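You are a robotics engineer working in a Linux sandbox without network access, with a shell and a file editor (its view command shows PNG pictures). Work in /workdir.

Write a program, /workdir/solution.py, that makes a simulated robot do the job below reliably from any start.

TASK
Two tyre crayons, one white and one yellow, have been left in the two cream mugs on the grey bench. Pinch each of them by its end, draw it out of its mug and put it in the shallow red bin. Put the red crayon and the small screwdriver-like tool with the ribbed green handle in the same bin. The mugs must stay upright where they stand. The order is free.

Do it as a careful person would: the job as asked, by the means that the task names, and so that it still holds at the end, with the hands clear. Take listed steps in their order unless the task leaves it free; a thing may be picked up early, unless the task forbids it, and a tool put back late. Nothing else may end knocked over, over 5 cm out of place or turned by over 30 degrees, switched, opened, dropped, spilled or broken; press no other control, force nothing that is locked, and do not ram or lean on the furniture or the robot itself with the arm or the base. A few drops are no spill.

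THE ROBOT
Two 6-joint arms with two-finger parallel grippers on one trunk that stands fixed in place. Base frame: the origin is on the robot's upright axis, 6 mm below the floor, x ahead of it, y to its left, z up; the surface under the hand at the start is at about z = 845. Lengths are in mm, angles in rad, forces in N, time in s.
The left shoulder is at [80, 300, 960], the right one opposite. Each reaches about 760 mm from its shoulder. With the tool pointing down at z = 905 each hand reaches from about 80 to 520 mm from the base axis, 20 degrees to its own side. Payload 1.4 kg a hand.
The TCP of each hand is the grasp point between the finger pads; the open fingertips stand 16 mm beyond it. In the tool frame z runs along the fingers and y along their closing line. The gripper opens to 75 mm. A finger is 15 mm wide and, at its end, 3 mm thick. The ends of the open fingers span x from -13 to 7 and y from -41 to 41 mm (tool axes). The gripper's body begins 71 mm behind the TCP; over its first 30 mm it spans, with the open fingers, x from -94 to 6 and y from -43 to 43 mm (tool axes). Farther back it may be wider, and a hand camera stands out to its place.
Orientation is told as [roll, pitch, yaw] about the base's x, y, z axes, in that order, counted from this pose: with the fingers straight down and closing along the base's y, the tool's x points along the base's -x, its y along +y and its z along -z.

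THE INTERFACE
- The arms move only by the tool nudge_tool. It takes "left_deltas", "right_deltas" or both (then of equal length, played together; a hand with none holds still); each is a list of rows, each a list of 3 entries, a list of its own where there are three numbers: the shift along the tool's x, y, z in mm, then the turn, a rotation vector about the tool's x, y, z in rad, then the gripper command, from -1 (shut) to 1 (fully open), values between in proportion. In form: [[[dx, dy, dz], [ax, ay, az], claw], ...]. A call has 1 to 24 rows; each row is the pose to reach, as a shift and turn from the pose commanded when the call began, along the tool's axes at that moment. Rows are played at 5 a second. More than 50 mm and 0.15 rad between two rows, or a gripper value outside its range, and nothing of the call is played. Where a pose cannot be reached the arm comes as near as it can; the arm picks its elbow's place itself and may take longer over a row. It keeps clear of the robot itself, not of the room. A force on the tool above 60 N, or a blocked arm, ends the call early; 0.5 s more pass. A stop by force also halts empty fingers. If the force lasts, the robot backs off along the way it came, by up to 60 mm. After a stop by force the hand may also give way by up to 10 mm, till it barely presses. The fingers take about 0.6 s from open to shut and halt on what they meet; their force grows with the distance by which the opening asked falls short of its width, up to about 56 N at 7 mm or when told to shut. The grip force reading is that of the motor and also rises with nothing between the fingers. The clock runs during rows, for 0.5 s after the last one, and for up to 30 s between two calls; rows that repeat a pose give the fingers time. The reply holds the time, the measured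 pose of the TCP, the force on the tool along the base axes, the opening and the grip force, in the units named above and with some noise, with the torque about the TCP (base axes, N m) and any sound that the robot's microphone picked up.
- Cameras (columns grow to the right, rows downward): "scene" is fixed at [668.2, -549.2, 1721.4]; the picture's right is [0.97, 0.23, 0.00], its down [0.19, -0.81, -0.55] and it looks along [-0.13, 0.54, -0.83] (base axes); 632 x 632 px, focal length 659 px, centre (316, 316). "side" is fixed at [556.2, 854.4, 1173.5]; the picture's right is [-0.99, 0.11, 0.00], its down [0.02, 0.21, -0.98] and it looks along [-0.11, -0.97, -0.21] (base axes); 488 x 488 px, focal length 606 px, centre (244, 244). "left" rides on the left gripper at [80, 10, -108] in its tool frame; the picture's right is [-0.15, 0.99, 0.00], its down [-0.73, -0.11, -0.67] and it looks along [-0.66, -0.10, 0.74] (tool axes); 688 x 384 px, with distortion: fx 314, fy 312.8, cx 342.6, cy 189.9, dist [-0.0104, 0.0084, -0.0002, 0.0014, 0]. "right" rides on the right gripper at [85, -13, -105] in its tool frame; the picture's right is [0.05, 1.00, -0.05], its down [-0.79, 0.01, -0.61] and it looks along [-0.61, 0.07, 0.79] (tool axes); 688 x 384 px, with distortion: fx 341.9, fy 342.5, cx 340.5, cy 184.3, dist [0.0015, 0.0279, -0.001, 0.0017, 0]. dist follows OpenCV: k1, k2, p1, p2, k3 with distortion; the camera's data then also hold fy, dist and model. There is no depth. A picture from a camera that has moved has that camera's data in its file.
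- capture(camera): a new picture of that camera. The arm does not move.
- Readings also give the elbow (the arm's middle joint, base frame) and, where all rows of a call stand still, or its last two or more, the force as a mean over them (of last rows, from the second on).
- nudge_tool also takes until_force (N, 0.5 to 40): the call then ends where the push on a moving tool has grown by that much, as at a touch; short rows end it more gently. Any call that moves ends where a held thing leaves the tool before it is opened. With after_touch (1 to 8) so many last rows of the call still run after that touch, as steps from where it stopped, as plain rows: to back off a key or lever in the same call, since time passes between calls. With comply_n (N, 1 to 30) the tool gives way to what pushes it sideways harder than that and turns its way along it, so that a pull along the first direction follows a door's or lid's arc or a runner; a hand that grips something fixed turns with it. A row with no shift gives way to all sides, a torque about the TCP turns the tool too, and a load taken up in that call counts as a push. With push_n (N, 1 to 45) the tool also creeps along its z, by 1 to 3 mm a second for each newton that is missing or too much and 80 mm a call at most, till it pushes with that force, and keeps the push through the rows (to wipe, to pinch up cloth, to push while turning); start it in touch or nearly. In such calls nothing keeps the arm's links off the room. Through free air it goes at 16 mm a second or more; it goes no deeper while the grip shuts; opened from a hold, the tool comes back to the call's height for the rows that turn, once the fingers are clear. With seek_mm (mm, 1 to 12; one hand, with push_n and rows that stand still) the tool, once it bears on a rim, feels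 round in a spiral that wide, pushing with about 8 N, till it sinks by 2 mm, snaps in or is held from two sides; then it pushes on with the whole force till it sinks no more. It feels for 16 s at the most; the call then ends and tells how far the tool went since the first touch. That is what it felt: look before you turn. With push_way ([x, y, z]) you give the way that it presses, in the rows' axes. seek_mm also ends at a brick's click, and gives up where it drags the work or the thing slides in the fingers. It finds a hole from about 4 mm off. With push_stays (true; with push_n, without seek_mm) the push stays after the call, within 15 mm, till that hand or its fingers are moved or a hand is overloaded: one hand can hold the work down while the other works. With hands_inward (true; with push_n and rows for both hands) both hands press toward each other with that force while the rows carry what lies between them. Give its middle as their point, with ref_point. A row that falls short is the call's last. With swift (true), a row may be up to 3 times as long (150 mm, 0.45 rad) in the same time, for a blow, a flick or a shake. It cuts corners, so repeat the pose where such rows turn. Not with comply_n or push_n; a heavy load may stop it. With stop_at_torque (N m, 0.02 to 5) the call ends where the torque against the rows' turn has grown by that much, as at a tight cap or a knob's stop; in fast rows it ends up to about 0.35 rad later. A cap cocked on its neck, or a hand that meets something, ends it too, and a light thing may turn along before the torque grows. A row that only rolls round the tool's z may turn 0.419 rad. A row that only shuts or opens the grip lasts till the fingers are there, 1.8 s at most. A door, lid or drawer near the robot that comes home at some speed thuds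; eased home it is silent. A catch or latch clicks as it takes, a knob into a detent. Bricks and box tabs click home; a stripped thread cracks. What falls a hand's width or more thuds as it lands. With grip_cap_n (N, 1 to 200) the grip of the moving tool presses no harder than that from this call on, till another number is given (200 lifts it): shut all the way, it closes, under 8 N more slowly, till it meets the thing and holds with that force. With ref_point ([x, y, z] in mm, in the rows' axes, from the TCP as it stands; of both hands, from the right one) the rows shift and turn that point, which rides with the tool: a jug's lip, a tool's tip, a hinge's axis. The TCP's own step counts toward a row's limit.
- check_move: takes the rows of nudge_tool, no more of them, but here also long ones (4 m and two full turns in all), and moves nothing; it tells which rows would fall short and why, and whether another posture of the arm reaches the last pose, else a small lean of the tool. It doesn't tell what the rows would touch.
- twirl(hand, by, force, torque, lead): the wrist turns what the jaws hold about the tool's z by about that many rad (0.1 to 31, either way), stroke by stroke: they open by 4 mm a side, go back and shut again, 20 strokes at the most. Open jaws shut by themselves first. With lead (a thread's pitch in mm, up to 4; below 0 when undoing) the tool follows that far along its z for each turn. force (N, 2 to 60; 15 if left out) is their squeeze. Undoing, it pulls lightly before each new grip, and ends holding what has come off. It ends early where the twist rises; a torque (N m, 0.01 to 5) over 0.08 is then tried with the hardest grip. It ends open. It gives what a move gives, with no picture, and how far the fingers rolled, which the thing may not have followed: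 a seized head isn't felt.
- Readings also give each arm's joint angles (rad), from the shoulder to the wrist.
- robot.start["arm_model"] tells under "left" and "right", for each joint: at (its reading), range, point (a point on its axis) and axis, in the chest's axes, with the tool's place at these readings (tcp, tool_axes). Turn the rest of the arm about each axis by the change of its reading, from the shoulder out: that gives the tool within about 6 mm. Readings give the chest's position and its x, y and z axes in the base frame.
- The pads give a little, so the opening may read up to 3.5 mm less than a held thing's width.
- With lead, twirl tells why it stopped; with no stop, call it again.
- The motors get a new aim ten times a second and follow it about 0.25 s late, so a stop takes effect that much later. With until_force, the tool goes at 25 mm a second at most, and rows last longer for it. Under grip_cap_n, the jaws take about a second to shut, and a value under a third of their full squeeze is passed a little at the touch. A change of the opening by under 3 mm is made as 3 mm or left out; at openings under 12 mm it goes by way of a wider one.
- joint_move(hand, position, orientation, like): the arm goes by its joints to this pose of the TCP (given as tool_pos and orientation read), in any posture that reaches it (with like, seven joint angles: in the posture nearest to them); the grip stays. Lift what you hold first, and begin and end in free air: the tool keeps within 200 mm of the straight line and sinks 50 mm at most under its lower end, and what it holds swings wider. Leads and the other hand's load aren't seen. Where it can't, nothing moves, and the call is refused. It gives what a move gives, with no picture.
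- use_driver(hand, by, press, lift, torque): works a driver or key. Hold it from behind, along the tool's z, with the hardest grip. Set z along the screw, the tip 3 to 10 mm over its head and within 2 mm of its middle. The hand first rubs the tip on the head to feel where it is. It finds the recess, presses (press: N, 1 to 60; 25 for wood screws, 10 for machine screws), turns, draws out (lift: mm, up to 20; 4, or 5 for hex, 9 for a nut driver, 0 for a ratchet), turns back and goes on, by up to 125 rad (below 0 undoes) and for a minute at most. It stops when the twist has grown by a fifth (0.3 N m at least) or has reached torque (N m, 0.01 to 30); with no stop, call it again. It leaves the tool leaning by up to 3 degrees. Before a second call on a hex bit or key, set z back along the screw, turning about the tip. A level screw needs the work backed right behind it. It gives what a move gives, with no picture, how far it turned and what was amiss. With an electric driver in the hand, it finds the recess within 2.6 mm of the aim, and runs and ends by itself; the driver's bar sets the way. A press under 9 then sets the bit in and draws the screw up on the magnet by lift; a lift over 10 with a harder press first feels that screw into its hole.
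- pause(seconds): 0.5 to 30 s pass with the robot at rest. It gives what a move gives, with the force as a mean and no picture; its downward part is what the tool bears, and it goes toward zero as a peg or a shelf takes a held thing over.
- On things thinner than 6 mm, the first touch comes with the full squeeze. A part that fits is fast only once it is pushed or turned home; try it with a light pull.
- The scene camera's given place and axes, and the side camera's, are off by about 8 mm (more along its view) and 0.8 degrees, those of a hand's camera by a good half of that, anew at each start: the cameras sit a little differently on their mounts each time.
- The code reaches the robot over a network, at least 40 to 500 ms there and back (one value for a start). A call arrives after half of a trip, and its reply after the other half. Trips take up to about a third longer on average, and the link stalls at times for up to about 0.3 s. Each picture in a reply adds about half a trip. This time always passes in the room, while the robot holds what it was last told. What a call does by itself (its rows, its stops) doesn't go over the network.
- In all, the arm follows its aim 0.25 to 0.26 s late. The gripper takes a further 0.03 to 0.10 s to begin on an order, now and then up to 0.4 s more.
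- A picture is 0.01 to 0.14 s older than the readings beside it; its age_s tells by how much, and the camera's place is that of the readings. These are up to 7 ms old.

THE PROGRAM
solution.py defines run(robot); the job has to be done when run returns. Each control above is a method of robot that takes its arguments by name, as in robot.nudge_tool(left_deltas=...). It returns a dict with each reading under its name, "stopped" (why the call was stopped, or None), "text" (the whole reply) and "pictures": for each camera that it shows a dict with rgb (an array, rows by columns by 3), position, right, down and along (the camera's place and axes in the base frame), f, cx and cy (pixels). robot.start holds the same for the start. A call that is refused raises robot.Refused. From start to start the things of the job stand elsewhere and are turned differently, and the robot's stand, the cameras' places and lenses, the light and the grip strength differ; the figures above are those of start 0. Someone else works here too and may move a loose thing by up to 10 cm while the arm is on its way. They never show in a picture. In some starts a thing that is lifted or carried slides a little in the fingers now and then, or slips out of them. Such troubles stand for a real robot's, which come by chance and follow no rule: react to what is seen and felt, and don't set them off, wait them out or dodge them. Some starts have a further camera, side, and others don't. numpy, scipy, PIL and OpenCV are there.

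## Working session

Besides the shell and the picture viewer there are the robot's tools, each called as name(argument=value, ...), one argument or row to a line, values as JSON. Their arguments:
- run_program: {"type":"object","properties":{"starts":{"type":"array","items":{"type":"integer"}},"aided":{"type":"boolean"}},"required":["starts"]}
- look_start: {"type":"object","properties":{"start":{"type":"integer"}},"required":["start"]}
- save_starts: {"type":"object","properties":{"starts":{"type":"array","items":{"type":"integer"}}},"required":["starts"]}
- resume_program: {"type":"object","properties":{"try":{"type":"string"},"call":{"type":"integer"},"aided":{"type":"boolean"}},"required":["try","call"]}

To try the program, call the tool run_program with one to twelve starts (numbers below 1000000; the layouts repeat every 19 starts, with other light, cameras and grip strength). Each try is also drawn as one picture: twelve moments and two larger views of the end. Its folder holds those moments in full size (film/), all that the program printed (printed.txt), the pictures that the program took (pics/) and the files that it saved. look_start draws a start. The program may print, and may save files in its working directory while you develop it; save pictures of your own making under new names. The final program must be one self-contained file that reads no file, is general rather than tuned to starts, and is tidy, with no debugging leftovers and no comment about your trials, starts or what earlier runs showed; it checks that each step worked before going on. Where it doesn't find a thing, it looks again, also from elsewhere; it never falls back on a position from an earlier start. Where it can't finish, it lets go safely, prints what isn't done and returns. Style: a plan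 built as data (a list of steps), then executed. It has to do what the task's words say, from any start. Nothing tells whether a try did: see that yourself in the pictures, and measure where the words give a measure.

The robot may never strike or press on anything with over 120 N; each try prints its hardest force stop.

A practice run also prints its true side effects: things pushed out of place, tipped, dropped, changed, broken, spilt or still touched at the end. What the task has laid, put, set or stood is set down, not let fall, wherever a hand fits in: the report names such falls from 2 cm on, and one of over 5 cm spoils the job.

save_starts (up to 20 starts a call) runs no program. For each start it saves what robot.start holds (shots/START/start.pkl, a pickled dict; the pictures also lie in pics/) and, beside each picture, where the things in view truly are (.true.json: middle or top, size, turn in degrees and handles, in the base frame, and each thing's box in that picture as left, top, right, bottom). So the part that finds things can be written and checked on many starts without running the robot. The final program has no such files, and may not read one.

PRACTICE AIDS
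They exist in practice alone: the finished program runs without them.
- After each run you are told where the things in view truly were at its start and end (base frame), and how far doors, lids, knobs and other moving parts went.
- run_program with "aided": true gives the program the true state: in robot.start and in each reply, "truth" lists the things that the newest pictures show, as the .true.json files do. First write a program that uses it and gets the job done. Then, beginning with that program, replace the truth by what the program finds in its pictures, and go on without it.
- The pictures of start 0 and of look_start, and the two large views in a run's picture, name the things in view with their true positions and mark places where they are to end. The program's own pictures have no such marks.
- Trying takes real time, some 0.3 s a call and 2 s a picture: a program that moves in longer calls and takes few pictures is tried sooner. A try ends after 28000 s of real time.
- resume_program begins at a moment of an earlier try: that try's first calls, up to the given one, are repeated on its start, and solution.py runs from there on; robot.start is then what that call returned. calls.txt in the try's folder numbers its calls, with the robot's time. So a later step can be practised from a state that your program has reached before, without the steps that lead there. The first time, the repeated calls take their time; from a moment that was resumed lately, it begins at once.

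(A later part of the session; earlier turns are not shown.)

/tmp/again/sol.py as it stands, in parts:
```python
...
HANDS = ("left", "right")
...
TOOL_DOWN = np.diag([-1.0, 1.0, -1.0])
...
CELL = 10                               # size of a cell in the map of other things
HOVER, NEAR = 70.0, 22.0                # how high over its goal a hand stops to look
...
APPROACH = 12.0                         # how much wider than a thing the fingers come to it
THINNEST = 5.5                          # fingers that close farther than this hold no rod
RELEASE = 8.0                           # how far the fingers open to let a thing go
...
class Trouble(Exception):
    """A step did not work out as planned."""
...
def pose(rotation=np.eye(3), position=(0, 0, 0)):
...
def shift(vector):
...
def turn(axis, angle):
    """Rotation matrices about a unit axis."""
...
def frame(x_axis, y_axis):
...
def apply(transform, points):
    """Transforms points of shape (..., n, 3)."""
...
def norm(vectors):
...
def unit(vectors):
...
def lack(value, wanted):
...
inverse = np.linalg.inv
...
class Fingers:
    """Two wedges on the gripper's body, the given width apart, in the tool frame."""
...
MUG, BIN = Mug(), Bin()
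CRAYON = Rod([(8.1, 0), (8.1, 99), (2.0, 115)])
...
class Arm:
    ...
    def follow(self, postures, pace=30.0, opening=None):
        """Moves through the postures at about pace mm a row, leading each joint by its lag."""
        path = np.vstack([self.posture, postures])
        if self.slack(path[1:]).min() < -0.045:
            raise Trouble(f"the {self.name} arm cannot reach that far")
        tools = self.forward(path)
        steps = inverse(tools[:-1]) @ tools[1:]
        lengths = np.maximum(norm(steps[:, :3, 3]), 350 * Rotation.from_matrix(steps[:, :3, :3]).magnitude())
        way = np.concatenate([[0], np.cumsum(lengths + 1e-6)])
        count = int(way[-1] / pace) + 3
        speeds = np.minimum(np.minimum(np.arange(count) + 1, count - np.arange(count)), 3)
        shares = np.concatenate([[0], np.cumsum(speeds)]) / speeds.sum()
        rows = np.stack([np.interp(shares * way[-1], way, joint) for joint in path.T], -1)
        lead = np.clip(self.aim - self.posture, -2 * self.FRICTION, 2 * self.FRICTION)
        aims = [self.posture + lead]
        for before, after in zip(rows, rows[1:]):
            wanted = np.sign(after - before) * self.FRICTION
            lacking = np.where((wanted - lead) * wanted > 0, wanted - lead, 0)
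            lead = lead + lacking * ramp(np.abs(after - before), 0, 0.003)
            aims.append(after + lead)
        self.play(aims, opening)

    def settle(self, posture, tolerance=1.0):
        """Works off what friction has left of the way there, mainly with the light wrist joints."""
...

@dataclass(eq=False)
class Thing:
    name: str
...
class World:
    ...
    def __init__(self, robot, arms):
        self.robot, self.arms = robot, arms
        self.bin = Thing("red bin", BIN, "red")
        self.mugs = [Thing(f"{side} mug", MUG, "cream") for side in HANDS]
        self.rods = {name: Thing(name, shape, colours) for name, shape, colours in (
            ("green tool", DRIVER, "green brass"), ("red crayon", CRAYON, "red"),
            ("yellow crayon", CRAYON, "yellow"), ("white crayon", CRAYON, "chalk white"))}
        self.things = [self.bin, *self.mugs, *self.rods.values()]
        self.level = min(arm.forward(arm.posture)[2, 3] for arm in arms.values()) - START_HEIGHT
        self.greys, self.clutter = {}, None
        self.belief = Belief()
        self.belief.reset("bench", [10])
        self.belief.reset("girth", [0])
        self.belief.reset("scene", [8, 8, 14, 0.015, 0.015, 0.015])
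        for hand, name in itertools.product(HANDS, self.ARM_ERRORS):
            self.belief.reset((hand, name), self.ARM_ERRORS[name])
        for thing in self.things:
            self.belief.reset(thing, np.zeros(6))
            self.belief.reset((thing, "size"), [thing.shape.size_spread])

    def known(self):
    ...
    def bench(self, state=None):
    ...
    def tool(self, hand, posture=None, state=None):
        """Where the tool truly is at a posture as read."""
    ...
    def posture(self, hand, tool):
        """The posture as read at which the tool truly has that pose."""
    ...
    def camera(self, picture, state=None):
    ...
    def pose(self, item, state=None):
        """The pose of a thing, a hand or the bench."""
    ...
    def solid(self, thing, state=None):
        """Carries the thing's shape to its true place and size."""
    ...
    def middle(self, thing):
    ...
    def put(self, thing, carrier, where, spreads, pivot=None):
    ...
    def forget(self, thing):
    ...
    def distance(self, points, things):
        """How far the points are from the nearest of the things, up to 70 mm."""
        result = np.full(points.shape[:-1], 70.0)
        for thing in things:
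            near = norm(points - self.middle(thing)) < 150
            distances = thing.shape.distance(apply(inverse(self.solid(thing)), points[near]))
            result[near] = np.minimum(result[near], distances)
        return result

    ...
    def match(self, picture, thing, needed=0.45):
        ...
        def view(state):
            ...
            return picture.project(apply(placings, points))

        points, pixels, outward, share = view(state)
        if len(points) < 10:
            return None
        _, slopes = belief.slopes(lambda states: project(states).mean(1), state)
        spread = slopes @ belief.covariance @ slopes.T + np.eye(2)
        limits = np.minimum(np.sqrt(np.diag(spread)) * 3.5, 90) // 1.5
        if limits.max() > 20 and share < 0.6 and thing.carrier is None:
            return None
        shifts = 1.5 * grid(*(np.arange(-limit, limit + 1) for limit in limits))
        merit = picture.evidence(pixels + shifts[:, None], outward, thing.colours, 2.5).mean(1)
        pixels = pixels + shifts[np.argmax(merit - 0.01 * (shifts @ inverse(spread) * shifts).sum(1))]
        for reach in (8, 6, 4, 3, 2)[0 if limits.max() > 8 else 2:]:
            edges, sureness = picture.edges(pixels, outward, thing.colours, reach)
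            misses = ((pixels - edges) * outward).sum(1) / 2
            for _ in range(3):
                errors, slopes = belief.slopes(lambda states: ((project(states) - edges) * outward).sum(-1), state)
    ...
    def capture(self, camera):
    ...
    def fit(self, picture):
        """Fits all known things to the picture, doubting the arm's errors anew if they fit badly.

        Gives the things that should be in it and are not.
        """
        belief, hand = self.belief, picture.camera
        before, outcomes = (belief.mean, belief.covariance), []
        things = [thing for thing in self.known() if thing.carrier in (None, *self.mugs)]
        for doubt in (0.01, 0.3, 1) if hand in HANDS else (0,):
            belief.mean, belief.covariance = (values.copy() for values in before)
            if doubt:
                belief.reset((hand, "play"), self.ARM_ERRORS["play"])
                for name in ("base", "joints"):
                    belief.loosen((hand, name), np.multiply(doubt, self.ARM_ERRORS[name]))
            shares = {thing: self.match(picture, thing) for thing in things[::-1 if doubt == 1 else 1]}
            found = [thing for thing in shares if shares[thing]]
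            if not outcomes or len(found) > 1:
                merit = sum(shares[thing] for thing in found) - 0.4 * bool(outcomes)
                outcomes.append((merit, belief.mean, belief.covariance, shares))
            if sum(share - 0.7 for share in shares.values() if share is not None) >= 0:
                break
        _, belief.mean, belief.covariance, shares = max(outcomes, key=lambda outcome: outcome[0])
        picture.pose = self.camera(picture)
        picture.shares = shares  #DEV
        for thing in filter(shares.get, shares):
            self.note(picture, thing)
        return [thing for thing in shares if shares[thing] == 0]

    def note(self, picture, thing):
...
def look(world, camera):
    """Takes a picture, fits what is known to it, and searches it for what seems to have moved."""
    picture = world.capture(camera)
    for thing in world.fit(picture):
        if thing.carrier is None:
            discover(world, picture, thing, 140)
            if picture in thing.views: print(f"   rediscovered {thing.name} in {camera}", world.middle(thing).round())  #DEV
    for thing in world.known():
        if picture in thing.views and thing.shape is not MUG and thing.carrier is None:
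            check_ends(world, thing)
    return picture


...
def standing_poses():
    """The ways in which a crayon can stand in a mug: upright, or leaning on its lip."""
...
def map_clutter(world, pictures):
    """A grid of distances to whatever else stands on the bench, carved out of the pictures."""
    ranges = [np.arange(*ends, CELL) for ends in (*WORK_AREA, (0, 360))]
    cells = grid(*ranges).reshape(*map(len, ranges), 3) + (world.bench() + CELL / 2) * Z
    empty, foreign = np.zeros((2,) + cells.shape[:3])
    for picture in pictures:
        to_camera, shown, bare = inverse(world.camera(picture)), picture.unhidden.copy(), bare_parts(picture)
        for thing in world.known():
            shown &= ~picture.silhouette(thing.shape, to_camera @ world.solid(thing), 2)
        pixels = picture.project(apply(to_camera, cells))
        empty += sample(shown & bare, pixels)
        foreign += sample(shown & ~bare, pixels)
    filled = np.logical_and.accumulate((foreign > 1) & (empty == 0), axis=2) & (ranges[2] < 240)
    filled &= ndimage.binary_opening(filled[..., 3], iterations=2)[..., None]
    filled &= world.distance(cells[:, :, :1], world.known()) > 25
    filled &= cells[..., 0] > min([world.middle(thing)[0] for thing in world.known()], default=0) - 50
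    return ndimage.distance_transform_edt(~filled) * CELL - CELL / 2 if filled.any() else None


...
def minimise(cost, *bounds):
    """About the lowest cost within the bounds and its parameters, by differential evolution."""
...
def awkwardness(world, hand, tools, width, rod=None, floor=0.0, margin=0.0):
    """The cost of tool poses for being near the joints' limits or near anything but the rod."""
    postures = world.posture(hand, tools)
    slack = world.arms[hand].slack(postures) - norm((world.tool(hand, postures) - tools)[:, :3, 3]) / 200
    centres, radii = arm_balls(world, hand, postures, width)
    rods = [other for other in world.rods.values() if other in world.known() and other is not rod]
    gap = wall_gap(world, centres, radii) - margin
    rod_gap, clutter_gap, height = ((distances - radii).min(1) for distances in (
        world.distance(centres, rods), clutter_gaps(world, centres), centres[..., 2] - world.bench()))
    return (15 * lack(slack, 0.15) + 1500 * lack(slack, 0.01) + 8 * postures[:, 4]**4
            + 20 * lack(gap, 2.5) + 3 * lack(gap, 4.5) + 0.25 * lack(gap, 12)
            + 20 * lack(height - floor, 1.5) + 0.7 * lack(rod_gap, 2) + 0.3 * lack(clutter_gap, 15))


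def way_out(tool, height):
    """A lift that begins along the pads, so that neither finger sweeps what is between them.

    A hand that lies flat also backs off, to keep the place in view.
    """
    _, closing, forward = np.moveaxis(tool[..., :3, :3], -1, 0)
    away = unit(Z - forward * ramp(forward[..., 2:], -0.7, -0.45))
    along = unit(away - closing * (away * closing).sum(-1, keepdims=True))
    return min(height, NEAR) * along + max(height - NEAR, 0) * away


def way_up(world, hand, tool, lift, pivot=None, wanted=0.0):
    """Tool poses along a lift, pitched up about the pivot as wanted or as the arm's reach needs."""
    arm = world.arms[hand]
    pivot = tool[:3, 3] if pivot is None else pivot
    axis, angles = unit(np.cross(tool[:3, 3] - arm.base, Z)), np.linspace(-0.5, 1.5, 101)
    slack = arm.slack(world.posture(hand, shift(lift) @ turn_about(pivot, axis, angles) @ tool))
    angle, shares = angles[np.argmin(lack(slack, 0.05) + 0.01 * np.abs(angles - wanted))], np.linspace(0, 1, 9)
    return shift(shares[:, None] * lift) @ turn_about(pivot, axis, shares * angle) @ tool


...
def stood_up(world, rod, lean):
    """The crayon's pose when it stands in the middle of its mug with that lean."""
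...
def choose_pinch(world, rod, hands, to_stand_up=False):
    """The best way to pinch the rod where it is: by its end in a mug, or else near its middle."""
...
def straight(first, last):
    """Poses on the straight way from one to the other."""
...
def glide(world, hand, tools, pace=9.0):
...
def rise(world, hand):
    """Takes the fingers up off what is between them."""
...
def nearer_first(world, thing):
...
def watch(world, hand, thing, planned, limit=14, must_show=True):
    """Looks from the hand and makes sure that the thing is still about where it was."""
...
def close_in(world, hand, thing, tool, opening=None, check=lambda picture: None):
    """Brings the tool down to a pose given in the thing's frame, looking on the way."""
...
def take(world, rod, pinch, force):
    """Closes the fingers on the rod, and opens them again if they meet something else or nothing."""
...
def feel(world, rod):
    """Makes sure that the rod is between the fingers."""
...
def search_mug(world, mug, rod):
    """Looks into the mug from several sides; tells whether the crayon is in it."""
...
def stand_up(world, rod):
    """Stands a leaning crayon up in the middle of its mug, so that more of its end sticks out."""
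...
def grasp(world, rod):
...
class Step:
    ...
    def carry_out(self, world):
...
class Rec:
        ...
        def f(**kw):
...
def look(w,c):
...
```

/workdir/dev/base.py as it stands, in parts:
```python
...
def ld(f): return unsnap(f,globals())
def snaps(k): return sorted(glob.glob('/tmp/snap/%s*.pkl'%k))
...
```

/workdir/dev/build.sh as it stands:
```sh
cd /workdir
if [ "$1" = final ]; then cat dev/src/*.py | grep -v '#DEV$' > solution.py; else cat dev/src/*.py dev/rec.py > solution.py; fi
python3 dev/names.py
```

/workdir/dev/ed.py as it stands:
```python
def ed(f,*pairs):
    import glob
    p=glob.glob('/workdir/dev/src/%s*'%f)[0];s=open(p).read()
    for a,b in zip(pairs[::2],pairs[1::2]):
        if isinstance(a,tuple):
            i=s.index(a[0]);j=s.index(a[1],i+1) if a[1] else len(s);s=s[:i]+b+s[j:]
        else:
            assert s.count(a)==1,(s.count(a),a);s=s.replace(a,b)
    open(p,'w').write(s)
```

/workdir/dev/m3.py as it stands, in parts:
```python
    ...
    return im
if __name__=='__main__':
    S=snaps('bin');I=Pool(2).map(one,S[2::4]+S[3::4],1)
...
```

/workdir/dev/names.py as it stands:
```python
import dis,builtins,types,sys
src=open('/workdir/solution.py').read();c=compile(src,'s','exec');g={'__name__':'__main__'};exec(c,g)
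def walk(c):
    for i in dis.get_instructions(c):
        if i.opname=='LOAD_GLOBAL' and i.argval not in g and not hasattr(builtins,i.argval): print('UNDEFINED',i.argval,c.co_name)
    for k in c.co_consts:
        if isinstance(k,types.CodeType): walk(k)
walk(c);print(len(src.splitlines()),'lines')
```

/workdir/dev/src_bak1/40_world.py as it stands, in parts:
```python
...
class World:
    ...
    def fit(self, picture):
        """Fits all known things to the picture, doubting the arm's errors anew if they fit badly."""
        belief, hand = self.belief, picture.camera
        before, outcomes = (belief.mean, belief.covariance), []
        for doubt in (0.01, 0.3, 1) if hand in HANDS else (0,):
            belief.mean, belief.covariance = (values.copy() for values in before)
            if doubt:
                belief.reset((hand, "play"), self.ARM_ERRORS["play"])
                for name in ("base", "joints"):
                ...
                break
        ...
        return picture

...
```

View /workdir/dev/a.png

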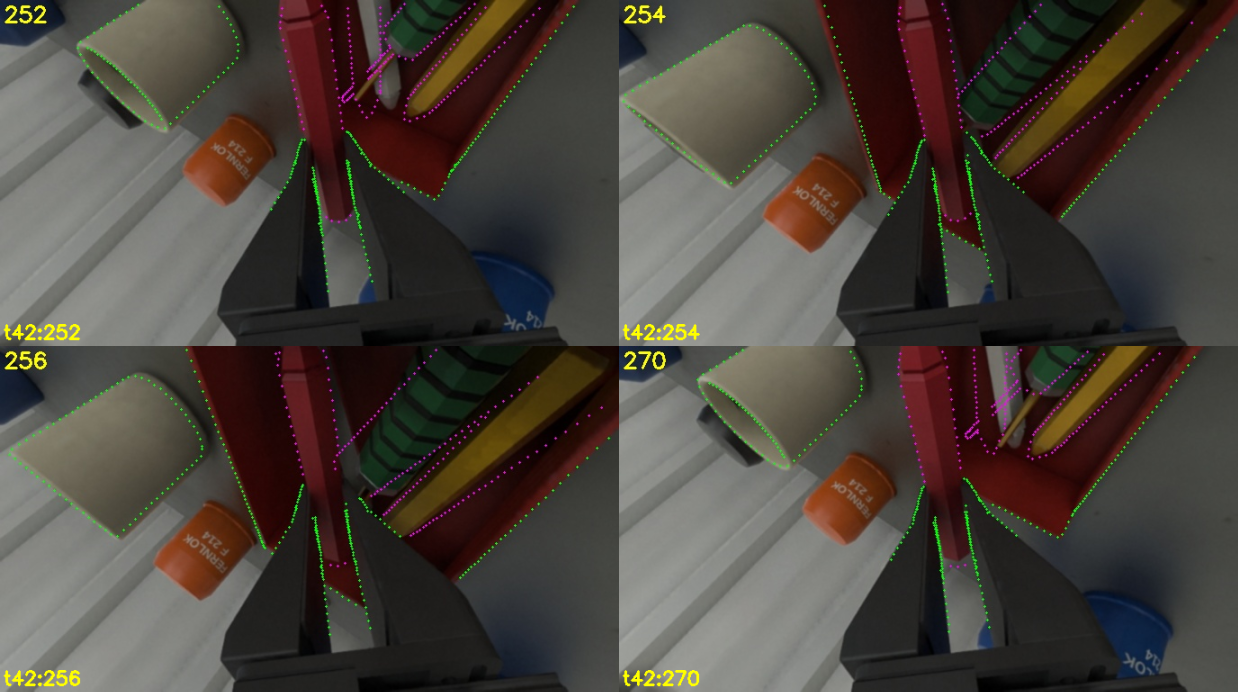

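```bash
cd /workdir/dev && cp -r src src_v2 && python3 - <<'E'
from ed import ed
ed('25','''        path = np.vstack([self.posture, postures])
''','''        overstretch = lack(np.asarray(postures)[:, 2:3], self.LOWEST[2] - 0.04)
        path = np.vstack([self.posture, postures + overstretch * [0, -0.5, 1, -0.5, 0, 0]])
''')
ed('40','''        self.greys, self.clutter = {}, None
''','''        self.greys, self.clutter = {}, None
        self.tried = []     # tool poses at which the present move has not worked out
''',
'up to 70 mm."""','up to 85 mm."""','points.shape[:-1], 70.0)','points.shape[:-1], 85.0)','self.middle(thing)) < 150','self.middle(thing)) < 165',
'''        if limits.max() > 20 and share < 0.6 and thing.carrier is None:
''','''        zoom = picture.focal[0] / norm(self.camera(picture)[:3, 3] - apply(self.solid(thing), points).mean(0))
        if limits.max() > max(20, 14 * zoom) and share < 0.6 and thing.carrier is None:
''',
'''        """Fits all known things to the picture, doubting the arm's errors anew if they fit badly.

        Gives the things that should be in it and are not.
        """
''','''        """Fits all known things to the picture, doubting the arm's errors anew if they fit badly."""
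''',
'''        picture.shares = shares  #DEV
''','''        picture.missing = [thing for thing in shares if shares[thing] == 0]
        picture.shares = shares  #DEV
''','''        return [thing for thing in shares if shares[thing] == 0]
''','')
ed('45','''    for thing in world.fit(picture):
''','''    world.fit(picture)
    for thing in picture.missing:
''',
('    filled &= cells[..., 0] > min(',None),'''    nearest = min([world.middle(thing)[0] for thing in world.known()], default=0)
    filled &= cells[..., 0] > np.where(np.abs(cells[..., 1]) > 380, 340, nearest - 50)     # not the robot itself
    if not filled.any():
        return None
    outside, inside = (ndimage.distance_transform_edt(part) - 0.5 for part in (~filled, filled))
    return CELL * np.where(filled, -inside, outside)


''')
ed('60','''            + 20 * lack(height - floor, 1.5) + 0.7 * lack(rod_gap, 2) + 0.3 * lack(clutter_gap, 15))
''','''            + 20 * lack(height - floor, 1.5) + 0.7 * lack(rod_gap, 2)
            + 0.3 * lack(clutter_gap, 15) + 1.5 * lack(clutter_gap, 0))
''',
'''    A hand that lies flat also backs off, to keep the place in view.
''','''    A tilted hand also backs off, to keep the place in view.
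''',
'''max(height - NEAR, 0) * away
''','''max(height - NEAR, 0) * unit(Z - 1.5 * forward)
''',
'''    angle, shares = angles[np.argmin(lack(slack, 0.05) + 0.01 * np.abs(angles - wanted))], np.linspace(0, 1, 9)
''','''    costs = lack(slack, min(0.05, norm(lift) / 200)) + 0.01 * np.abs(angles - wanted)
    angle, shares = angles[costs.argmin()], np.linspace(0, 1, 9)
''',
'''@dataclass
class Laying''','''def choose_push(world, rod):
    """The cost, hand and tool poses to push a leaning crayon upright with the fingertips.

    They push with the flat of one finger, or with the fork that both make.
    """
    foot, tip = apply(world.pose(rod), np.outer([0, CRAYON.length], X)) * (X + Y)
    way, pusher = unit(foot - tip), 7 * Z
    track = np.linspace(tip - 21 * way, foot - 14 * way, 9) + (world.bench() + MUG.height + 8) * Z
    corners = Fingers(FORK).corners(Fingers.places[-1:]) - pusher

    def poses(trials, points):
        yaw, tilt = np.moveaxis(trials, -1, 0)
        turned = pose(frame(way, np.cross(Z, way)) @ turn(Z, yaw) @ turn(Y, -tilt) @ TOOL_DOWN)
        return shift(points - apply(turned, corners).min(-2) * Z) @ turned @ shift(-pusher)

    def cost(trials):
        yaw, tilt = trials.T
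        overhang = np.where(np.cos(yaw) > 0, lack(tilt, 0.65), lack(-tilt, -0.1))
        return (30 * np.sin(2 * yaw)**2 + 150 * np.cos(yaw)**2 * overhang + 4 * np.abs(tilt - 0.7)
                + np.max([awkwardness(world, hand, poses(trials, end), FORK, rod) for end in track[[0, -1]]], 0))

    options = []
    for hand in HANDS:
        value, best = minimise(cost, (-3.5, 3.5), (-0.2, 1.2))
        print("   push", hand, "cost %.0f" % value, best)  #DEV
        options.append((value, hand, poses(best, track)))
    return min(options, key=lambda option: option[0])


@dataclass
class Laying''')
ed('10','THINNEST = 5.5 ','FORK = 8.0                              # how far apart the fingers are to push a crayon\nTHINNEST = 5.5 ')
E
cat > p1.py <<'E'
from base import *
import builtins
def print(*a): pass
def one(f):
    w,(mug,rod),tr=ld(f);w.tried=[];P=standing_poses();o='%s mug %s:'%(f[-15:-4],w.pose(mug)[:2,3].round())
    h=nearer_first(w,mug);b=w.pose(mug)[:3,3]-w.arms[h[0]].base
    for a in range(0,360,30):
        d=turn(Z,np.radians(a)+np.arctan2(b[1],b[0]))@X;ax=inverse(w.pose(mug))[:3,:3]@(d*np.sin(.6)+Z*np.cos(.6))
        w.put(rod,mug,w.pose(mug)@P[(P[:,:3,0]@ax).argmax()],np.zeros(6))
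        c=choose_push(w,rod)[0];p=choose_pinch(w,rod,h[:1])
        o+=' %3.0f%s'%(c,'*' if p.cover>10 else ' ')
    return o
if __name__=='__main__':
    S=snaps('mug');S=[[f for f in S if k in f][i] for k in ('t12_','t19_','t21_','t27_','t28_','t3_') for i in (0,-1)]
    builtins.print('\n'.join(Pool(2).map(one,S,1)))
E
time python3 p1.py
```

```text
   push left cost 1435 [2.54 1.2 ]
   push right cost 125 [2.39 1.2 ]
   push left cost 1185 [2.12 1.2 ]
   push right cost 28 [1.82 1.2 ]
   push left cost 1045 [1.46 1.2 ]
   push right cost 2 [1.59 0.96]
   push left cost 1055 [0.69 1.2 ]
   push right cost 0 [1.57 0.73]
   push left cost 1061 [0.19 1.2 ]
   push right cost 1 [1.55 0.84]
   push left cost 1055 [-0.29  1.2 ]
   push right cost 1 [0.02 0.83]
   push left cost 1033 [-0.82  1.2 ]
   push right cost 0 [-0.    0.77]
   push left cost 976 [-1.35  1.2 ]
   push right cost 1 [-0.02  0.84]
   push left cost 1107 [-1.86  1.2 ]
   push right cost 1 [-1.55  0.82]
   push left cost 1402 [-2.35  1.2 ]
   push right cost 0 [-1.57  0.73]
   push left cost 1531 [3.34 1.2 ]
   push right cost 2 [-1.59  0.95]
   push left cost 1528 [2.91 1.2 ]
   push right cost 30 [-1.84  1.2 ]
   push left cost 1117 [2.25 1.2 ]
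   push right cost 164 [3.44 1.2 ]
   push left cost 662 [1.72 1.2 ]
   push right cost 103 [2.28 1.2 ]
   push left cost 626 [1.25 1.2 ]
   push right cost 6 [1.64 1.2 ]
   push left cost 663 [0.68 1.2 ]
   push right cost 1 [1.57 0.94]
   push left cost 669 [0.17 1.2 ]
   push right cost 2 [1.54 1.07]
   push left cost 664 [-0.29  1.2 ]
   push right cost 3 [0.04 1.07]
   push left cost 640 [-0.8  1.2]
   push right cost 1 [0.   0.99]
   push left cost 584 [-1.33  1.2 ]
   push right cost 2 [-0.03  1.07]
   push left cost 729 [-1.89  1.2 ]
   push right cost 3 [-1.53  1.06]
   push left cost 1175 [-2.37  1.2 ]
   push right cost 1 [-1.57  0.94]
   push left cost 1165 [-2.96  1.2 ]
   push right cost 3 [-1.59  1.2 ]
   push left cost 1210 [-3.36  1.2 ]
   push right cost 99 [-2.26  1.2 ]
   push left cost 1110 [2.41 1.2 ]
   push right cost 74 [2.06 1.2 ]
   push left cost 763 [1.74 1.2 ]
   push right cost 11 [1.68 1.05]
   push left cost 766 [1.22 1.2 ]
   push right cost 0 [1.57 0.7 ]
   push left cost 799 [0.69 1.2 ]
   push right cost 0 [1.57 0.7 ]
   push left cost 798 [0.13 1.2 ]
   push right cost 0 [1.57 0.7 ]
   push left cost 789 [-0.35  1.2 ]
   push right cost 0 [0.  0.7]
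   push left cost 765 [-0.88  1.2 ]
   push right cost 0 [0.  0.7]
   push left cost 697 [-1.42  1.2 ]
   push right cost 0 [-0.01  0.7 ]
   push left cost 857 [-1.9  1.2]
   push right cost 0 [-1.56  0.7 ]
   push left cost 1233 [-2.78  1.2 ]
   push right cost 0 [-1.57  0.7 ]
   push left cost 1433 [3.35 1.2 ]
   push right cost 0 [-1.57  0.7 ]
   push left cost 1398 [2.47 1.12]
   push right cost 11 [-1.68  1.06]
   push left cost 1282 [2.22 1.2 ]
   push right cost 135 [-3.18  0.98]
   push left cost 984 [1.77 1.2 ]
   push right cost 43 [1.93 1.19]
   push left cost 933 [1.28 1.2 ]
   push right cost 2 [1.59 1.04]
   push left cost 974 [0.7 1.2]
   push right cost 0 [1.57 0.78]
   push left cost 981 [0.18 1.2 ]
   push right cost 1 [1.55 0.91]
   push left cost 975 [-0.28  1.2 ]
   push right cost 1 [0.02 0.9 ]
   push left cost 951 [-0.83  1.2 ]
   push right cost 1 [0.   0.83]
   push left cost 893 [-1.38  1.2 ]
   push right cost 2 [-0.03  0.9 ]
   push left cost 1022 [-1.86  1.2 ]
   push right cost 1 [-1.55  0.88]
   push left cost 1319 [-2.35  1.2 ]
   push right cost 0 [-1.57  0.79]
   push left cost 1455 [3.37 1.2 ]
   push right cost 3 [-1.59  1.03]
   push left cost 1443 [-3.49  1.2 ]
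   push right cost 46 [-1.96  1.2 ]
   push left cost 20 [-1.86  0.73]
   push right cost 814 [-2.24  1.2 ]
   push left cost 1 [1.58 0.57]
   push right cost 1024 [-2.68  1.2 ]
   push left cost 0 [1.58 0.7 ]
   push right cost 1067 [-3.22  1.2 ]
   push left cost 0 [1.57 0.7 ]
   push right cost 1054 [2.44 1.2 ]
   push left cost 0 [1.57 0.7 ]
   push right cost 751 [2.03 1.2 ]
   push left cost 0 [0.02 0.7 ]
   push right cost 478 [1.49 1.2 ]
   push left cost 0 [0.  0.7]
   push right cost 574 [0.99 1.2 ]
   push left cost 0 [-0.01  0.7 ]
   push right cost 578 [0.4 1.2]
   push left cost 0 [-1.56  0.7 ]
   push right cost 573 [-0.06  1.2 ]
   push left cost 0 [-1.57  0.7 ]
   push right cost 578 [-0.56  1.2 ]
   push left cost 0 [-1.57  0.7 ]
   push right cost 512 [-1.14  1.2 ]
   push left cost 1 [-1.57  0.57]
   push right cost 530 [-1.74  1.2 ]
   push left cost 2 [1.58 0.99]
   push right cost 29 [1.89 0.85]
   push left cost 1 [1.57 0.83]
   push right cost 1 [1.59 0.65]
   push left cost 2 [1.53 0.98]
   push right cost 0 [1.57 0.7 ]
   push left cost 1 [0.02 0.91]
   push right cost 0 [1.57 0.7 ]
   push left cost 1 [-0.    0.86]
   push right cost 0 [1.57 0.7 ]
   push left cost 2 [-0.03  0.96]
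   push right cost 0 [0.01 0.7 ]
   push left cost 1 [-1.55  0.9 ]
   push right cost 0 [0.  0.7]
   push left cost 1 [-1.57  0.84]
   push right cost 0 [-0.   0.7]
   push left cost 4 [-1.6   1.14]
   push right cost 0 [-1.56  0.7 ]
   push left cost 64 [-2.07  1.2 ]
   push right cost 0 [-1.57  0.7 ]
   push left cost 129 [2.43 1.19]
   push right cost 0 [-1.58  0.7 ]
   push left cost 31 [1.86 1.2 ]
   push right cost 2 [-1.62  0.7 ]
   push left cost 122 [2.37 1.2 ]
   push right cost 1223 [-2.18  1.2 ]
   push left cost 34 [1.86 1.2 ]
   push right cost 1453 [-2.56  1.18]
   push left cost 4 [1.66 0.91]
   push right cost 1483 [-3.47  1.15]
   push left cost 0 [1.57 0.73]
   push right cost 1288 [2.29 1.2 ]
   push left cost 1 [1.55 0.83]
   push right cost 981 [1.88 1.2 ]
   push left cost 1 [0.02 0.84]
   push right cost 887 [1.59 1.19]
   push left cost 0 [-0.    0.77]
   push right cost 948 [1.05 1.19]
   push left cost 1 [-0.02  0.84]
   push right cost 990 [0.03 1.2 ]
   push left cost 1 [-1.55  0.84]
   push right cost 1009 [0.13 1.2 ]
   push left cost 0 [-1.57  0.73]
   push right cost 980 [-0.4  1.2]
   push left cost 2 [-1.59  0.98]
   push right cost 934 [-1.42  1.18]
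   push left cost 31 [-1.85  1.2 ]
   push right cost 923 [-1.75  1.2 ]
   push left cost 81 [-2.16  1.08]
   push right cost 714 [-2.13  1.2 ]
   push left cost 11 [1.68 1.09]
   push right cost 931 [-2.62  1.2 ]
   push left cost 0 [1.58 0.71]
   push right cost 967 [-3.22  1.2 ]
   push left cost 0 [1.57 0.7 ]
   push right cost 940 [2.54 1.2 ]
   push left cost 0 [1.57 0.7 ]
   push right cost 622 [1.97 1.2 ]
   push left cost 0 [0.01 0.7 ]
   push right cost 2 [1.55 1.2 ]
   push left cost 0 [0.  0.7]
   push right cost 161 [0.96 1.2 ]
   push left cost 0 [-0.01  0.7 ]
   push right cost 474 [0.39 1.2 ]
   push left cost 0 [-1.57  0.7 ]
   push right cost 474 [-0.07  1.2 ]
   push left cost 0 [-1.57  0.7 ]
   push right cost 497 [-0.57  1.2 ]
   push left cost 0 [-1.58  0.7 ]
   push right cost 61 [-1.12  1.2 ]
   push left cost 12 [-1.69  1.08]
   push right cost 347 [-1.73  1.2 ]
   push left cost 40 [-1.93  1.05]
   push right cost 0 [-1.57  0.7 ]
   push left cost 2 [1.6 0.7]
   push right cost 5 [-1.63  0.98]
   push left cost 0 [1.58 0.7 ]
   push right cost 51 [-1.94  1.2 ]
   push left cost 0 [1.57 0.7 ]
   push right cost 30 [1.8 1.2]
   push left cost 0 [1.57 0.7 ]
   push right cost 2 [1.59 0.86]
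   push left cost 0 [0.01 0.69]
   push right cost 0 [1.57 0.7 ]
   push left cost 0 [0.  0.7]
   push right cost 0 [1.57 0.7 ]
   push left cost 0 [-0.   0.7]
   push right cost 1 [0.01 0.7 ]
   push left cost 0 [-1.56  0.7 ]
   push right cost 0 [0.  0.7]
   push left cost 0 [-1.57  0.7 ]
   push right cost 0 [-0.   0.7]
   push left cost 0 [-1.57  0.7 ]
   push right cost 0 [-1.56  0.7 ]
   push left cost 1 [-1.59  0.7 ]
   push right cost 0 [-1.57  0.7 ]
   push left cost 92 [2.24 1.05]
   push right cost 1044 [-2.22  1.2 ]
   push left cost 14 [1.69 1.15]
   push right cost 1180 [3.5 1.2]
   push left cost 1 [1.58 0.75]
   push right cost 1151 [-3.29  1.2 ]
   push left cost 0 [1.57 0.7 ]
   push right cost 1152 [2.39 1.2 ]
   push left cost 0 [1.57 0.7 ]
   push right cost 765 [1.91 1.2 ]
   push left cost 0 [0.01 0.7 ]
   push right cost 591 [1.43 1.2 ]
   push left cost 0 [0.  0.7]
   push right cost 643 [0.91 1.2 ]
   push left cost 0 [-0.01  0.7 ]
   push right cost 671 [0.34 1.2 ]
   push left cost 0 [-1.56  0.7 ]
   push right cost 654 [-0.12  1.2 ]
   push left cost 0 [-1.57  0.7 ]
   push right cost 647 [-0.63  1.2 ]
   push left cost 1 [-1.58  0.75]
   push right cost 602 [-1.22  1.2 ]
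   push left cost 14 [-1.7   1.13]
   push right cost 621 [-1.81  1.2 ]
   push left cost 19 [-1.85  0.71]
   push right cost 912 [-2.29  1.2 ]
   push left cost 1 [1.58 0.55]
   push right cost 1074 [-2.66  1.2 ]
   push left cost 0 [1.58 0.7 ]
   push right cost 1090 [-3.22  1.2 ]
   push left cost 0 [1.57 0.7 ]
   push right cost 1096 [2.45 1.2 ]
   push left cost 0 [1.57 0.7 ]
   push right cost 747 [1.99 1.2 ]
   push left cost 0 [0.01 0.7 ]
   push right cost 525 [1.49 1.2 ]
   push left cost 0 [-0.   0.7]
   push right cost 577 [0.98 1.2 ]
   push left cost 0 [0.  0.7]
   push right cost 615 [0.41 1.2 ]
   push left cost 0 [-1.56  0.7 ]
   push right cost 595 [-0.07  1.2 ]
   push left cost 0 [-1.57  0.7 ]
   push right cost 591 [-0.55  1.2 ]
   push left cost 0 [-1.57  0.7 ]
   push right cost 554 [-1.15  1.2 ]
   push left cost 1 [-1.57  0.56]
   push right cost 524 [-1.69  1.2 ]
   push left cost 133 [2.45 1.2 ]
   push right cost 1169 [-2.1  1.2]
   push left cost 38 [1.91 1.2 ]
   push right cost 1417 [-2.58  1.15]
   push left cost 2 [1.59 1.01]
   push right cost 1455 [2.78 1.12]
   push left cost 0 [1.57 0.79]
   push right cost 1259 [2.6 1.2]
   push left cost 1 [1.55 0.9 ]
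   push right cost 930 [1.95 1.2 ]
   push left cost 1 [0.02 0.9 ]
   push right cost 880 [1.41 1.2 ]
   push left cost 0 [0.   0.82]
   push right cost 938 [0.46 1.2 ]
   push left cost 1 [-0.02  0.89]
   push right cost 945 [0.29 1.2 ]
   push left cost 1 [-1.55  0.88]
   push right cost 930 [-0.23  1.2 ]
   push left cost 0 [-1.57  0.77]
   push right cost 922 [-0.36  1.2 ]
   push left cost 2 [-1.59  1.04]
   push right cost 869 [-1.31  1.2 ]
   push left cost 41 [-1.93  1.2 ]
   push right cost 844 [-1.78  1.2 ]
start12_042 mug [658. 205.]: 122*  34*   4    0    1    1    0    1    1    0    2   31*
start12_272 mug [ 663. -237.]: 125*  28*   2    0    1    1    0    1    1    0    2   30*
start19_042 mug [591. 181.]:  81*  11    0*   0    0    0    0    0    0    0    0*  12*
start19_139 mug [ 687. -107.]: 164  103    6    1    2    3    1    2    3    1    3   99 
start21_042 mug [484.  66.]:   0*   2    0*   0    0    0    0    0    0    0    0    0 
start21_206 mug [ 604. -250.]:  74*  11*   0    0    0    0    0    0    0    0    0   11*
start27_042 mug [618. 207.]:  92*  14*   1*   0    0    0    0    0    0    0    1*  14 
start27_169 mug [ 680. -204.]: 135*  43*   2    0    1    1    1    2    1    0    3   46*
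start28_042 mug [468. 317.]:  19*   1*   0    0    0    0    0    0    0    0    0    1 
start28_149 mug [473. 313.]:  20*   1*   0    0    0    0    0    0    0    0    0    1*
_start3_042 mug [670. 172.]: 133*  38*   2    0    1    1    0    1    1    0    2   41 
_start3_239 mug [ 486. -163.]:   2*   1*   0    0    0    0    0    0    0    0    0    2 
real	1m26.171s
user	2m35.568s
sys	0m5.845s
```

```bash
cd /workdir/dev && python3 - <<'E'
from ed import ed
ed('60','''        print("   push", hand, "cost %.0f" % value, best)  #DEV
''','''        if value < 50: print("   push", hand, "cost %.0f" % value, best)  #DEV
''')
ed('70',('def stand_up(','def grasp('),'''def stand_up(world, rod):
    """Stands the crayon up in its mug if too little of its end sticks out for a firm pinch."""
    mug = rod.carrier
    for _ in range(4):
        if mug is None or choose_pinch(world, rod, nearer_first(world, mug)[:1]).cover > 10:
            return
        cost, hand, tools = choose_push(world, rod)
        if cost < 50 and world.pose(rod)[2, 0] < 0.995:
            push_upright(world, rod, hand, tools)
        else:
            set_in_middle(world, rod)
        if not search_mug(world, mug, rod):
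            raise Trouble(f"the {rod.name} is not to be seen in its mug")


''','def let_go(','''def push_upright(world, rod, hand, tools):
    """Pushes a leaning crayon along the tool poses until it stands on its blunt end."""
    mug, arm = rod.carrier, world.arms[hand]
    stand = world.pose(mug)
    close_in(world, hand, rod, inverse(world.pose(rod)) @ tools[0], FORK)
    world.forget(rod)
    for part in (tools[1:5], tools[5:8], tools[8:]):
        glide(world, hand, shift((world.pose(mug) - stand)[:3, 3]) @ part, 3)
        watch(world, hand, mug, stand, 8)
        arm.settle(world.posture(hand, shift((world.pose(mug) - stand)[:3, 3]) @ part[-1]), 1.5)
    world.capture(hand)  #DEV
    glide(world, hand, shift((world.pose(mug) - stand)[:3, 3]) @ tools[:4:-1], 4)
    rise(world, hand)


def set_in_middle(world, rod):
    """Takes a crayon by the little that sticks out and stands it in the middle of its mug."""
    mug = rod.carrier
    pinch = choose_pinch(world, rod, nearer_first(world, mug), to_stand_up=True)
    hand, arm = pinch.hand, world.arms[pinch.hand]
    take(world, rod, pinch, FIRM / 2)
    grip, upright = inverse(world.pose(rod)) @ world.tool(hand), stood_up(world, rod, pinch.lean)
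    last = way_up(world, hand, upright @ grip, 6 * Z, upright[:3, 3])[-1]
    tools = straight(shift(6 * Z) @ world.pose(rod), last @ inverse(grip)) @ grip
    width, stand = arm.width, world.pose(mug)
    world.forget(rod)
    for part in np.array_split(tools, 4):
        glide(world, hand, part, 5)
        watch(world, hand, mug, stand, 6)
        if abs(arm.width - width) > 2.5:
            raise Trouble(f"the {rod.name} has shifted in the fingers")
    glide(world, hand, straight(last, shift(-7 * Z) @ last), 3)
    arm.settle(world.posture(hand, shift(-7 * Z) @ last), 2)
    print("   width", arm.width)  #DEV
    world.capture(hand)  #DEV
    arm.grip(2 * CRAYON.rest + APPROACH)
    rise(world, hand)


def let_go(''',
'''    if must_show and picture not in ground.views and picture not in thing.views:
        raise''','''    seen = picture in ground.views or picture in thing.views
    if must_show and not seen and (ground in picture.missing or look(world, "scene") not in ground.views):
        raise''',
'''        way = way_up(world, hand, goal, way_out(goal, height) if opening else height * Z, None, steeper)
        return way[-1] if height else goal

''','''        return way_up(world, hand, goal, way_out(goal, height) if opening else height * Z, None, steeper)[-1]

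    world.tried.append(planned @ tool)
''',
'''    leeway = [8, 8, 8 if opening else 22]       #''','''    leeway = 8 if opening else [16, 16, 24]     #''')
ed('60','''    return (15 * lack(slack, 0.15)''','''    again = sum(np.exp(-((tools - tried)[:, :3, :3]**2).sum((1, 2)) / 0.3) for tried in world.tried)
    return (8 * again + 15 * lack(slack, 0.15)''')
ed('80','''            step.carry_out(world)
''','''            step.carry_out(world)
''')
E
grep -n "tried" src/*.py
```

```text
src/40_world.py:63:        self.tried = []     # tool poses at which the present move has not worked out
src/60_plan.py:71:    again = sum(np.exp(-((tools - tried)[:, :3, :3]**2).sum((1, 2)) / 0.3) for tried in world.tried)
src/70_steps.py:94:    world.tried.append(planned @ tool)
```

```bash
cd /workdir/dev && python3 - <<'E'
from ed import ed
ed('70','''        raise Trouble(f"the fingers did not close on the {rod.name}")
''','''        raise Trouble(f"the fingers did not close on the {rod.name}")
    world.tried.clear()
''','''@ tools[0], FORK)
''','''@ tools[0], FORK)
    world.tried.clear()
''','''    feel(world, rod)
    world.forget(rod)
    if laying.swing''','''    feel(world, rod)
    world.tried.clear()
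    world.forget(rod)
    if laying.swing''','margin=20) + 10','margin=15) + 10','margin=20)[best]','margin=15)[best]')
E
cd .. && sh dev/build.sh
```

```text
1714 lines
```

run_program(
  starts=[41,38,12,22,48],
  aided=true,
)

```text
start 41: the program ran to its end; ended at 752 s after 463 calls; force stops 0; side effects: mug b was pushed out of place; mug a was pushed out of place; picture: runs/020_start41/film.png
truly, at the start (base frame, mm): tyre crayon middle [542.0, 252.0, 851.0], turned -133.0 degrees; parts bin middle [465.0, 38.0, 867.0], turned 99.0 degrees; tyre crayon middle [659.0, 161.0, 901.0], turned -178.0 degrees; valve core driver middle [548.0, -351.0, 853.0], turned -6.0 degrees; tyre crayon middle [479.0, -168.0, 901.0], turned 116.0 degrees; mug middle [665.0, 143.0, 890.0], turned -86.0 degrees; mug middle [492.0, -158.0, 890.0], turned 52.0 degrees; funnel middle [415.0, -481.0, 905.0], turned 69.0 degrees; brake disc middle [580.0, 520.0, 865.0], turned -47.0 degrees; motor oil bottle middle [605.0, -515.0, 954.0], turned 36.0 degrees; lid middle [605.0, -515.0, 1058.0], turned 36.0 degrees; oil filter middle [775.0, -167.0, 889.0], turned -133.0 degrees; shop rag middle [452.0, -706.0, 844.0], its own corners [[568.0, -773.0, 843.0], [567.0, -771.0, 845.0], [330.0, -746.0, 845.0], [328.0, -748.0, 843.0]], 51% lying open; oil can middle [798.0, -466.0, 935.0], turned -128.0 degrees; oil filter middle [827.0, -303.0, 889.0], turned -95.0 degrees
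truly, at the end (base frame, mm): tyre crayon middle [453.0, 42.0, 853.0], turned 98.0 degrees; parts bin middle [465.0, 38.0, 867.0], turned 99.0 degrees; tyre crayon middle [744.0, 158.0, 901.0], turned 179.0 degrees; valve core driver middle [500.0, 53.0, 855.0], turned 87.0 degrees; tyre crayon middle [557.0, -300.0, 901.0], turned 111.0 degrees; mug middle [749.0, 142.0, 890.0], turned -88.0 degrees; mug middle [565.0, -291.0, 890.0], turned 57.0 degrees; funnel middle [415.0, -481.0, 905.0], turned 69.0 degrees; lid middle [605.0, -515.0, 1058.0], turned 36.0 degrees; motor oil bottle middle [605.0, -515.0, 954.0], turned 36.0 degrees; brake disc middle [580.0, 520.0, 865.0], turned -47.0 degrees
stand_up: the left mug has moved
grasp: no hand can get at the white crayon
stand_up: the left mug has moved
grasp: no hand can get at the white crayon
grasp: no hand can get at the white crayon
grasp: no hand can get at the white crayon
grasp: no hand can get at the white crayon
stand_up: the right mug has moved
stand_up: the right mug has moved
stand_up: the right mug has moved
stand_up: the right mug has moved
stand_up: the right mug has moved
stand_up: the right mug has moved
stand_up: the right mug has moved
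Not done: the yellow crayon is not in the bin.
Not done: the white crayon is not in the bin.

start 38: the program ran to its end; ended at 421 s after 273 calls; force stops 0; side effects: none; picture: runs/020_start38/film.png
truly, at the start (base frame, mm): tyre crayon middle [516.0, 230.0, 854.0], turned -119.0 degrees; parts bin middle [660.0, 54.0, 870.0], turned -5.0 degrees; tyre crayon middle [605.0, 175.0, 909.0], turned -60.0 degrees; valve core driver middle [716.0, -286.0, 856.0], turned -143.0 degrees; tyre crayon middle [692.0, -117.0, 908.0], turned -101.0 degrees; mug middle [612.0, 189.0, 893.0], turned 10.0 degrees; mug middle [677.0, -110.0, 893.0], turned -160.0 degrees; funnel middle [407.0, -516.0, 908.0], turned 63.0 degrees; brake disc middle [542.0, 530.0, 868.0], turned -106.0 degrees; motor oil bottle middle [657.0, -576.0, 957.0], turned 102.0 degrees; oil filter middle [786.0, 210.0, 892.0], turned -91.0 degrees; lid middle [657.0, -576.0, 1061.0], turned 102.0 degrees
truly, at the end (base frame, mm): tyre crayon middle [634.0, 34.0, 876.0], turned 20.0 degrees; parts bin middle [660.0, 54.0, 870.0], turned -5.0 degrees; tyre crayon middle [683.0, 41.0, 856.0], turned -146.0 degrees; valve core driver middle [659.0, 95.0, 863.0], turned 174.0 degrees; tyre crayon middle [642.0, 59.0, 865.0], turned -45.0 degrees; mug middle [612.0, 189.0, 893.0], turned 10.0 degrees; mug middle [677.0, -110.0, 893.0], turned -160.0 degrees; funnel middle [407.0, -516.0, 908.0], turned 63.0 degrees; brake disc middle [542.0, 530.0, 868.0], turned -106.0 degrees
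lay: the left arm was stopped: stopped in row 11 (left hand): the arm was blocked (forearm on something outside); the commanded pose is now the measured one

start 12: the program ran to its end; ended at 848 s after 515 calls; force stops 0; side effects: none; picture: runs/020_start12/film.png
truly, at the start (base frame, mm): tyre crayon middle [486.0, 258.0, 855.0], turned 136.0 degrees; parts bin middle [635.0, -70.0, 870.0], turned 149.0 degrees; tyre crayon middle [660.0, 201.0, 906.0], turned 165.0 degrees; valve core driver middle [406.0, -235.0, 858.0], turned -104.0 degrees; tyre crayon middle [671.0, -247.0, 906.0], turned -81.0 degrees; mug middle [667.0, 180.0, 894.0], turned -80.0 degrees; mug middle [653.0, -250.0, 894.0], turned -153.0 degrees; funnel middle [537.0, -562.0, 909.0], turned 99.0 degrees; brake disc middle [684.0, 470.0, 870.0], turned -57.0 degrees; oil filter middle [789.0, -318.0, 893.0], turned -111.0 degrees; oil filter middle [776.0, 157.0, 893.0], turned -117.0 degrees
truly, at the end (base frame, mm): tyre crayon middle [631.0, -68.0, 857.0], turned 172.0 degrees; parts bin middle [637.0, -78.0, 870.0], turned 151.0 degrees; tyre crayon middle [637.0, -93.0, 857.0], turned -6.0 degrees; valve core driver middle [664.0, -51.0, 860.0], turned -28.0 degrees; tyre crayon middle [623.0, -117.0, 865.0], turned 151.0 degrees; mug middle [707.0, 168.0, 894.0], turned -81.0 degrees; mug middle [648.0, -220.0, 894.0], turned -152.0 degrees; funnel middle [537.0, -562.0, 909.0], turned 99.0 degrees
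stand_up: the right mug has moved
stand_up: the right mug has moved
lay: the left hand does not get down to the red bin
lay: the left arm was stopped: stopped in row 9 (left hand): the arm was blocked (forearm on something outside); the commanded pose is now the measured one
stand_up: the right hand does not get down to the yellow crayon
stand_up: the left mug has moved
stand_up: the right hand does not get down to the yellow crayon

start 22: the program ran to its end; ended at 538 s after 305 calls; force stops 0; side effects: none; picture: runs/020_start22/film.png
truly, at the start (base frame, mm): tyre crayon middle [542.0, 252.0, 851.0], turned -133.0 degrees; parts bin middle [465.0, 38.0, 867.0], turned 99.0 degrees; tyre crayon middle [659.0, 159.0, 901.0], turned -162.0 degrees; valve core driver middle [548.0, -351.0, 853.0], turned -6.0 degrees; tyre crayon middle [465.0, -166.0, 906.0], turned 142.0 degrees; mug middle [665.0, 143.0, 890.0], turned -86.0 degrees; mug middle [492.0, -158.0, 890.0], turned 52.0 degrees; funnel middle [415.0, -481.0, 905.0], turned 69.0 degrees; brake disc middle [580.0, 520.0, 865.0], turned -47.0 degrees; motor oil bottle middle [605.0, -515.0, 954.0], turned 36.0 degrees; lid middle [605.0, -515.0, 1058.0], turned 36.0 degrees; oil filter middle [775.0, -167.0, 889.0], turned -133.0 degrees; shop rag middle [452.0, -706.0, 844.0], its own corners [[568.0, -773.0, 843.0], [567.0, -771.0, 845.0], [330.0, -746.0, 845.0], [328.0, -748.0, 843.0]], 51% lying open; oil filter middle [827.0, -303.0, 889.0], turned -95.0 degrees; oil filter middle [777.0, -61.0, 889.0], turned -115.0 degrees
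truly, at the end (base frame, mm): tyre crayon middle [506.0, 53.0, 854.0], turned 99.0 degrees; parts bin middle [465.0, 36.0, 867.0], turned 99.0 degrees; tyre crayon middle [463.0, 9.0, 853.0], turned 57.0 degrees; valve core driver middle [461.0, 47.0, 860.0], turned -74.0 degrees; tyre crayon middle [428.0, 40.0, 853.0], turned -85.0 degrees; mug middle [702.0, 154.0, 890.0], turned -89.0 degrees; mug middle [492.0, -158.0, 890.0], turned 52.0 degrees; funnel middle [415.0, -481.0, 905.0], turned 69.0 degrees; lid middle [605.0, -515.0, 1058.0], turned 36.0 degrees; motor oil bottle middle [605.0, -515.0, 954.0], turned 36.0 degrees; brake disc middle [580.0, 520.0, 865.0], turned -47.0 degrees
stand_up: the right mug has moved
lay: the white crayon has shifted in the fingers

start 48: the program ran to its end; ended at 791 s after 453 calls; force stops 0; side effects: mug a was pushed out of place; picture: runs/020_start48/film.png
truly, at the start (base frame, mm): tyre crayon middle [307.0, 481.0, 843.0], turned -111.0 degrees; parts bin middle [364.0, 163.0, 859.0], turned -48.0 degrees; tyre crayon middle [470.0, 412.0, 893.0], turned 176.0 degrees; valve core driver middle [366.0, -134.0, 845.0], turned -52.0 degrees; tyre crayon middle [548.0, 76.0, 899.0], turned -149.0 degrees; mug middle [478.0, 394.0, 882.0], turned -79.0 degrees; mug middle [551.0, 50.0, 882.0], turned -108.0 degrees; funnel middle [512.0, -412.0, 897.0], turned 144.0 degrees; brake disc middle [489.0, 702.0, 857.0], turned -28.0 degrees; motor oil bottle middle [662.0, -437.0, 946.0], turned 47.0 degrees; shop rag middle [536.0, -582.0, 836.0], its own corners [[663.0, -622.0, 835.0], [662.0, -620.0, 837.0], [425.0, -647.0, 837.0], [424.0, -649.0, 835.0]], 51% lying open; lid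 middle [662.0, -437.0, 1050.0], turned 47.0 degrees; oil can middle [757.0, -303.0, 927.0], turned -68.0 degrees; oil filter middle [715.0, -82.0, 881.0], turned -137.0 degrees
truly, at the end (base frame, mm): tyre crayon middle [362.0, 157.0, 845.0], turned 139.0 degrees; parts bin middle [363.0, 162.0, 859.0], turned -48.0 degrees; tyre crayon middle [668.0, 361.0, 894.0], turned 140.0 degrees; valve core driver middle [379.0, 176.0, 847.0], turned -41.0 degrees; tyre crayon middle [324.0, 150.0, 845.0], turned -47.0 degrees; mug middle [658.0, 355.0, 882.0], turned -160.0 degrees; mug middle [551.0, 50.0, 882.0], turned -108.0 degrees; funnel middle [512.0, -412.0, 897.0], turned 144.0 degrees; oil filter middle [625.0, 295.0, 881.0], turned -81.0 degrees; lid middle [662.0, -437.0, 1050.0], turned 47.0 degrees; oil filter middle [633.0, 188.0, 881.0], turned -34.0 degrees; motor oil bottle middle [662.0, -437.0, 946.0], turned 47.0 degrees; shop rag middle [536.0, -582.0, 836.0], its own corners [[663.0, -622.0, 835.0], [662.0, -620.0, 837.0], [425.0, -647.0, 837.0], [424.0, -649.0, 835.0]], 51% lying open; oil filter middle [658.0, 454.0, 881.0], turned -101.0 degrees
stand_up: the left mug is not to be seen where it was
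stand_up: the left mug has moved
stand_up: the left mug has moved
stand_up: the left mug has moved
stand_up: the left mug is not to be seen where it was
stand_up: the left mug is not to be seen where it was
stand_up: the left mug is not to be seen where it was
Not done: the white crayon is not in the bin.
```

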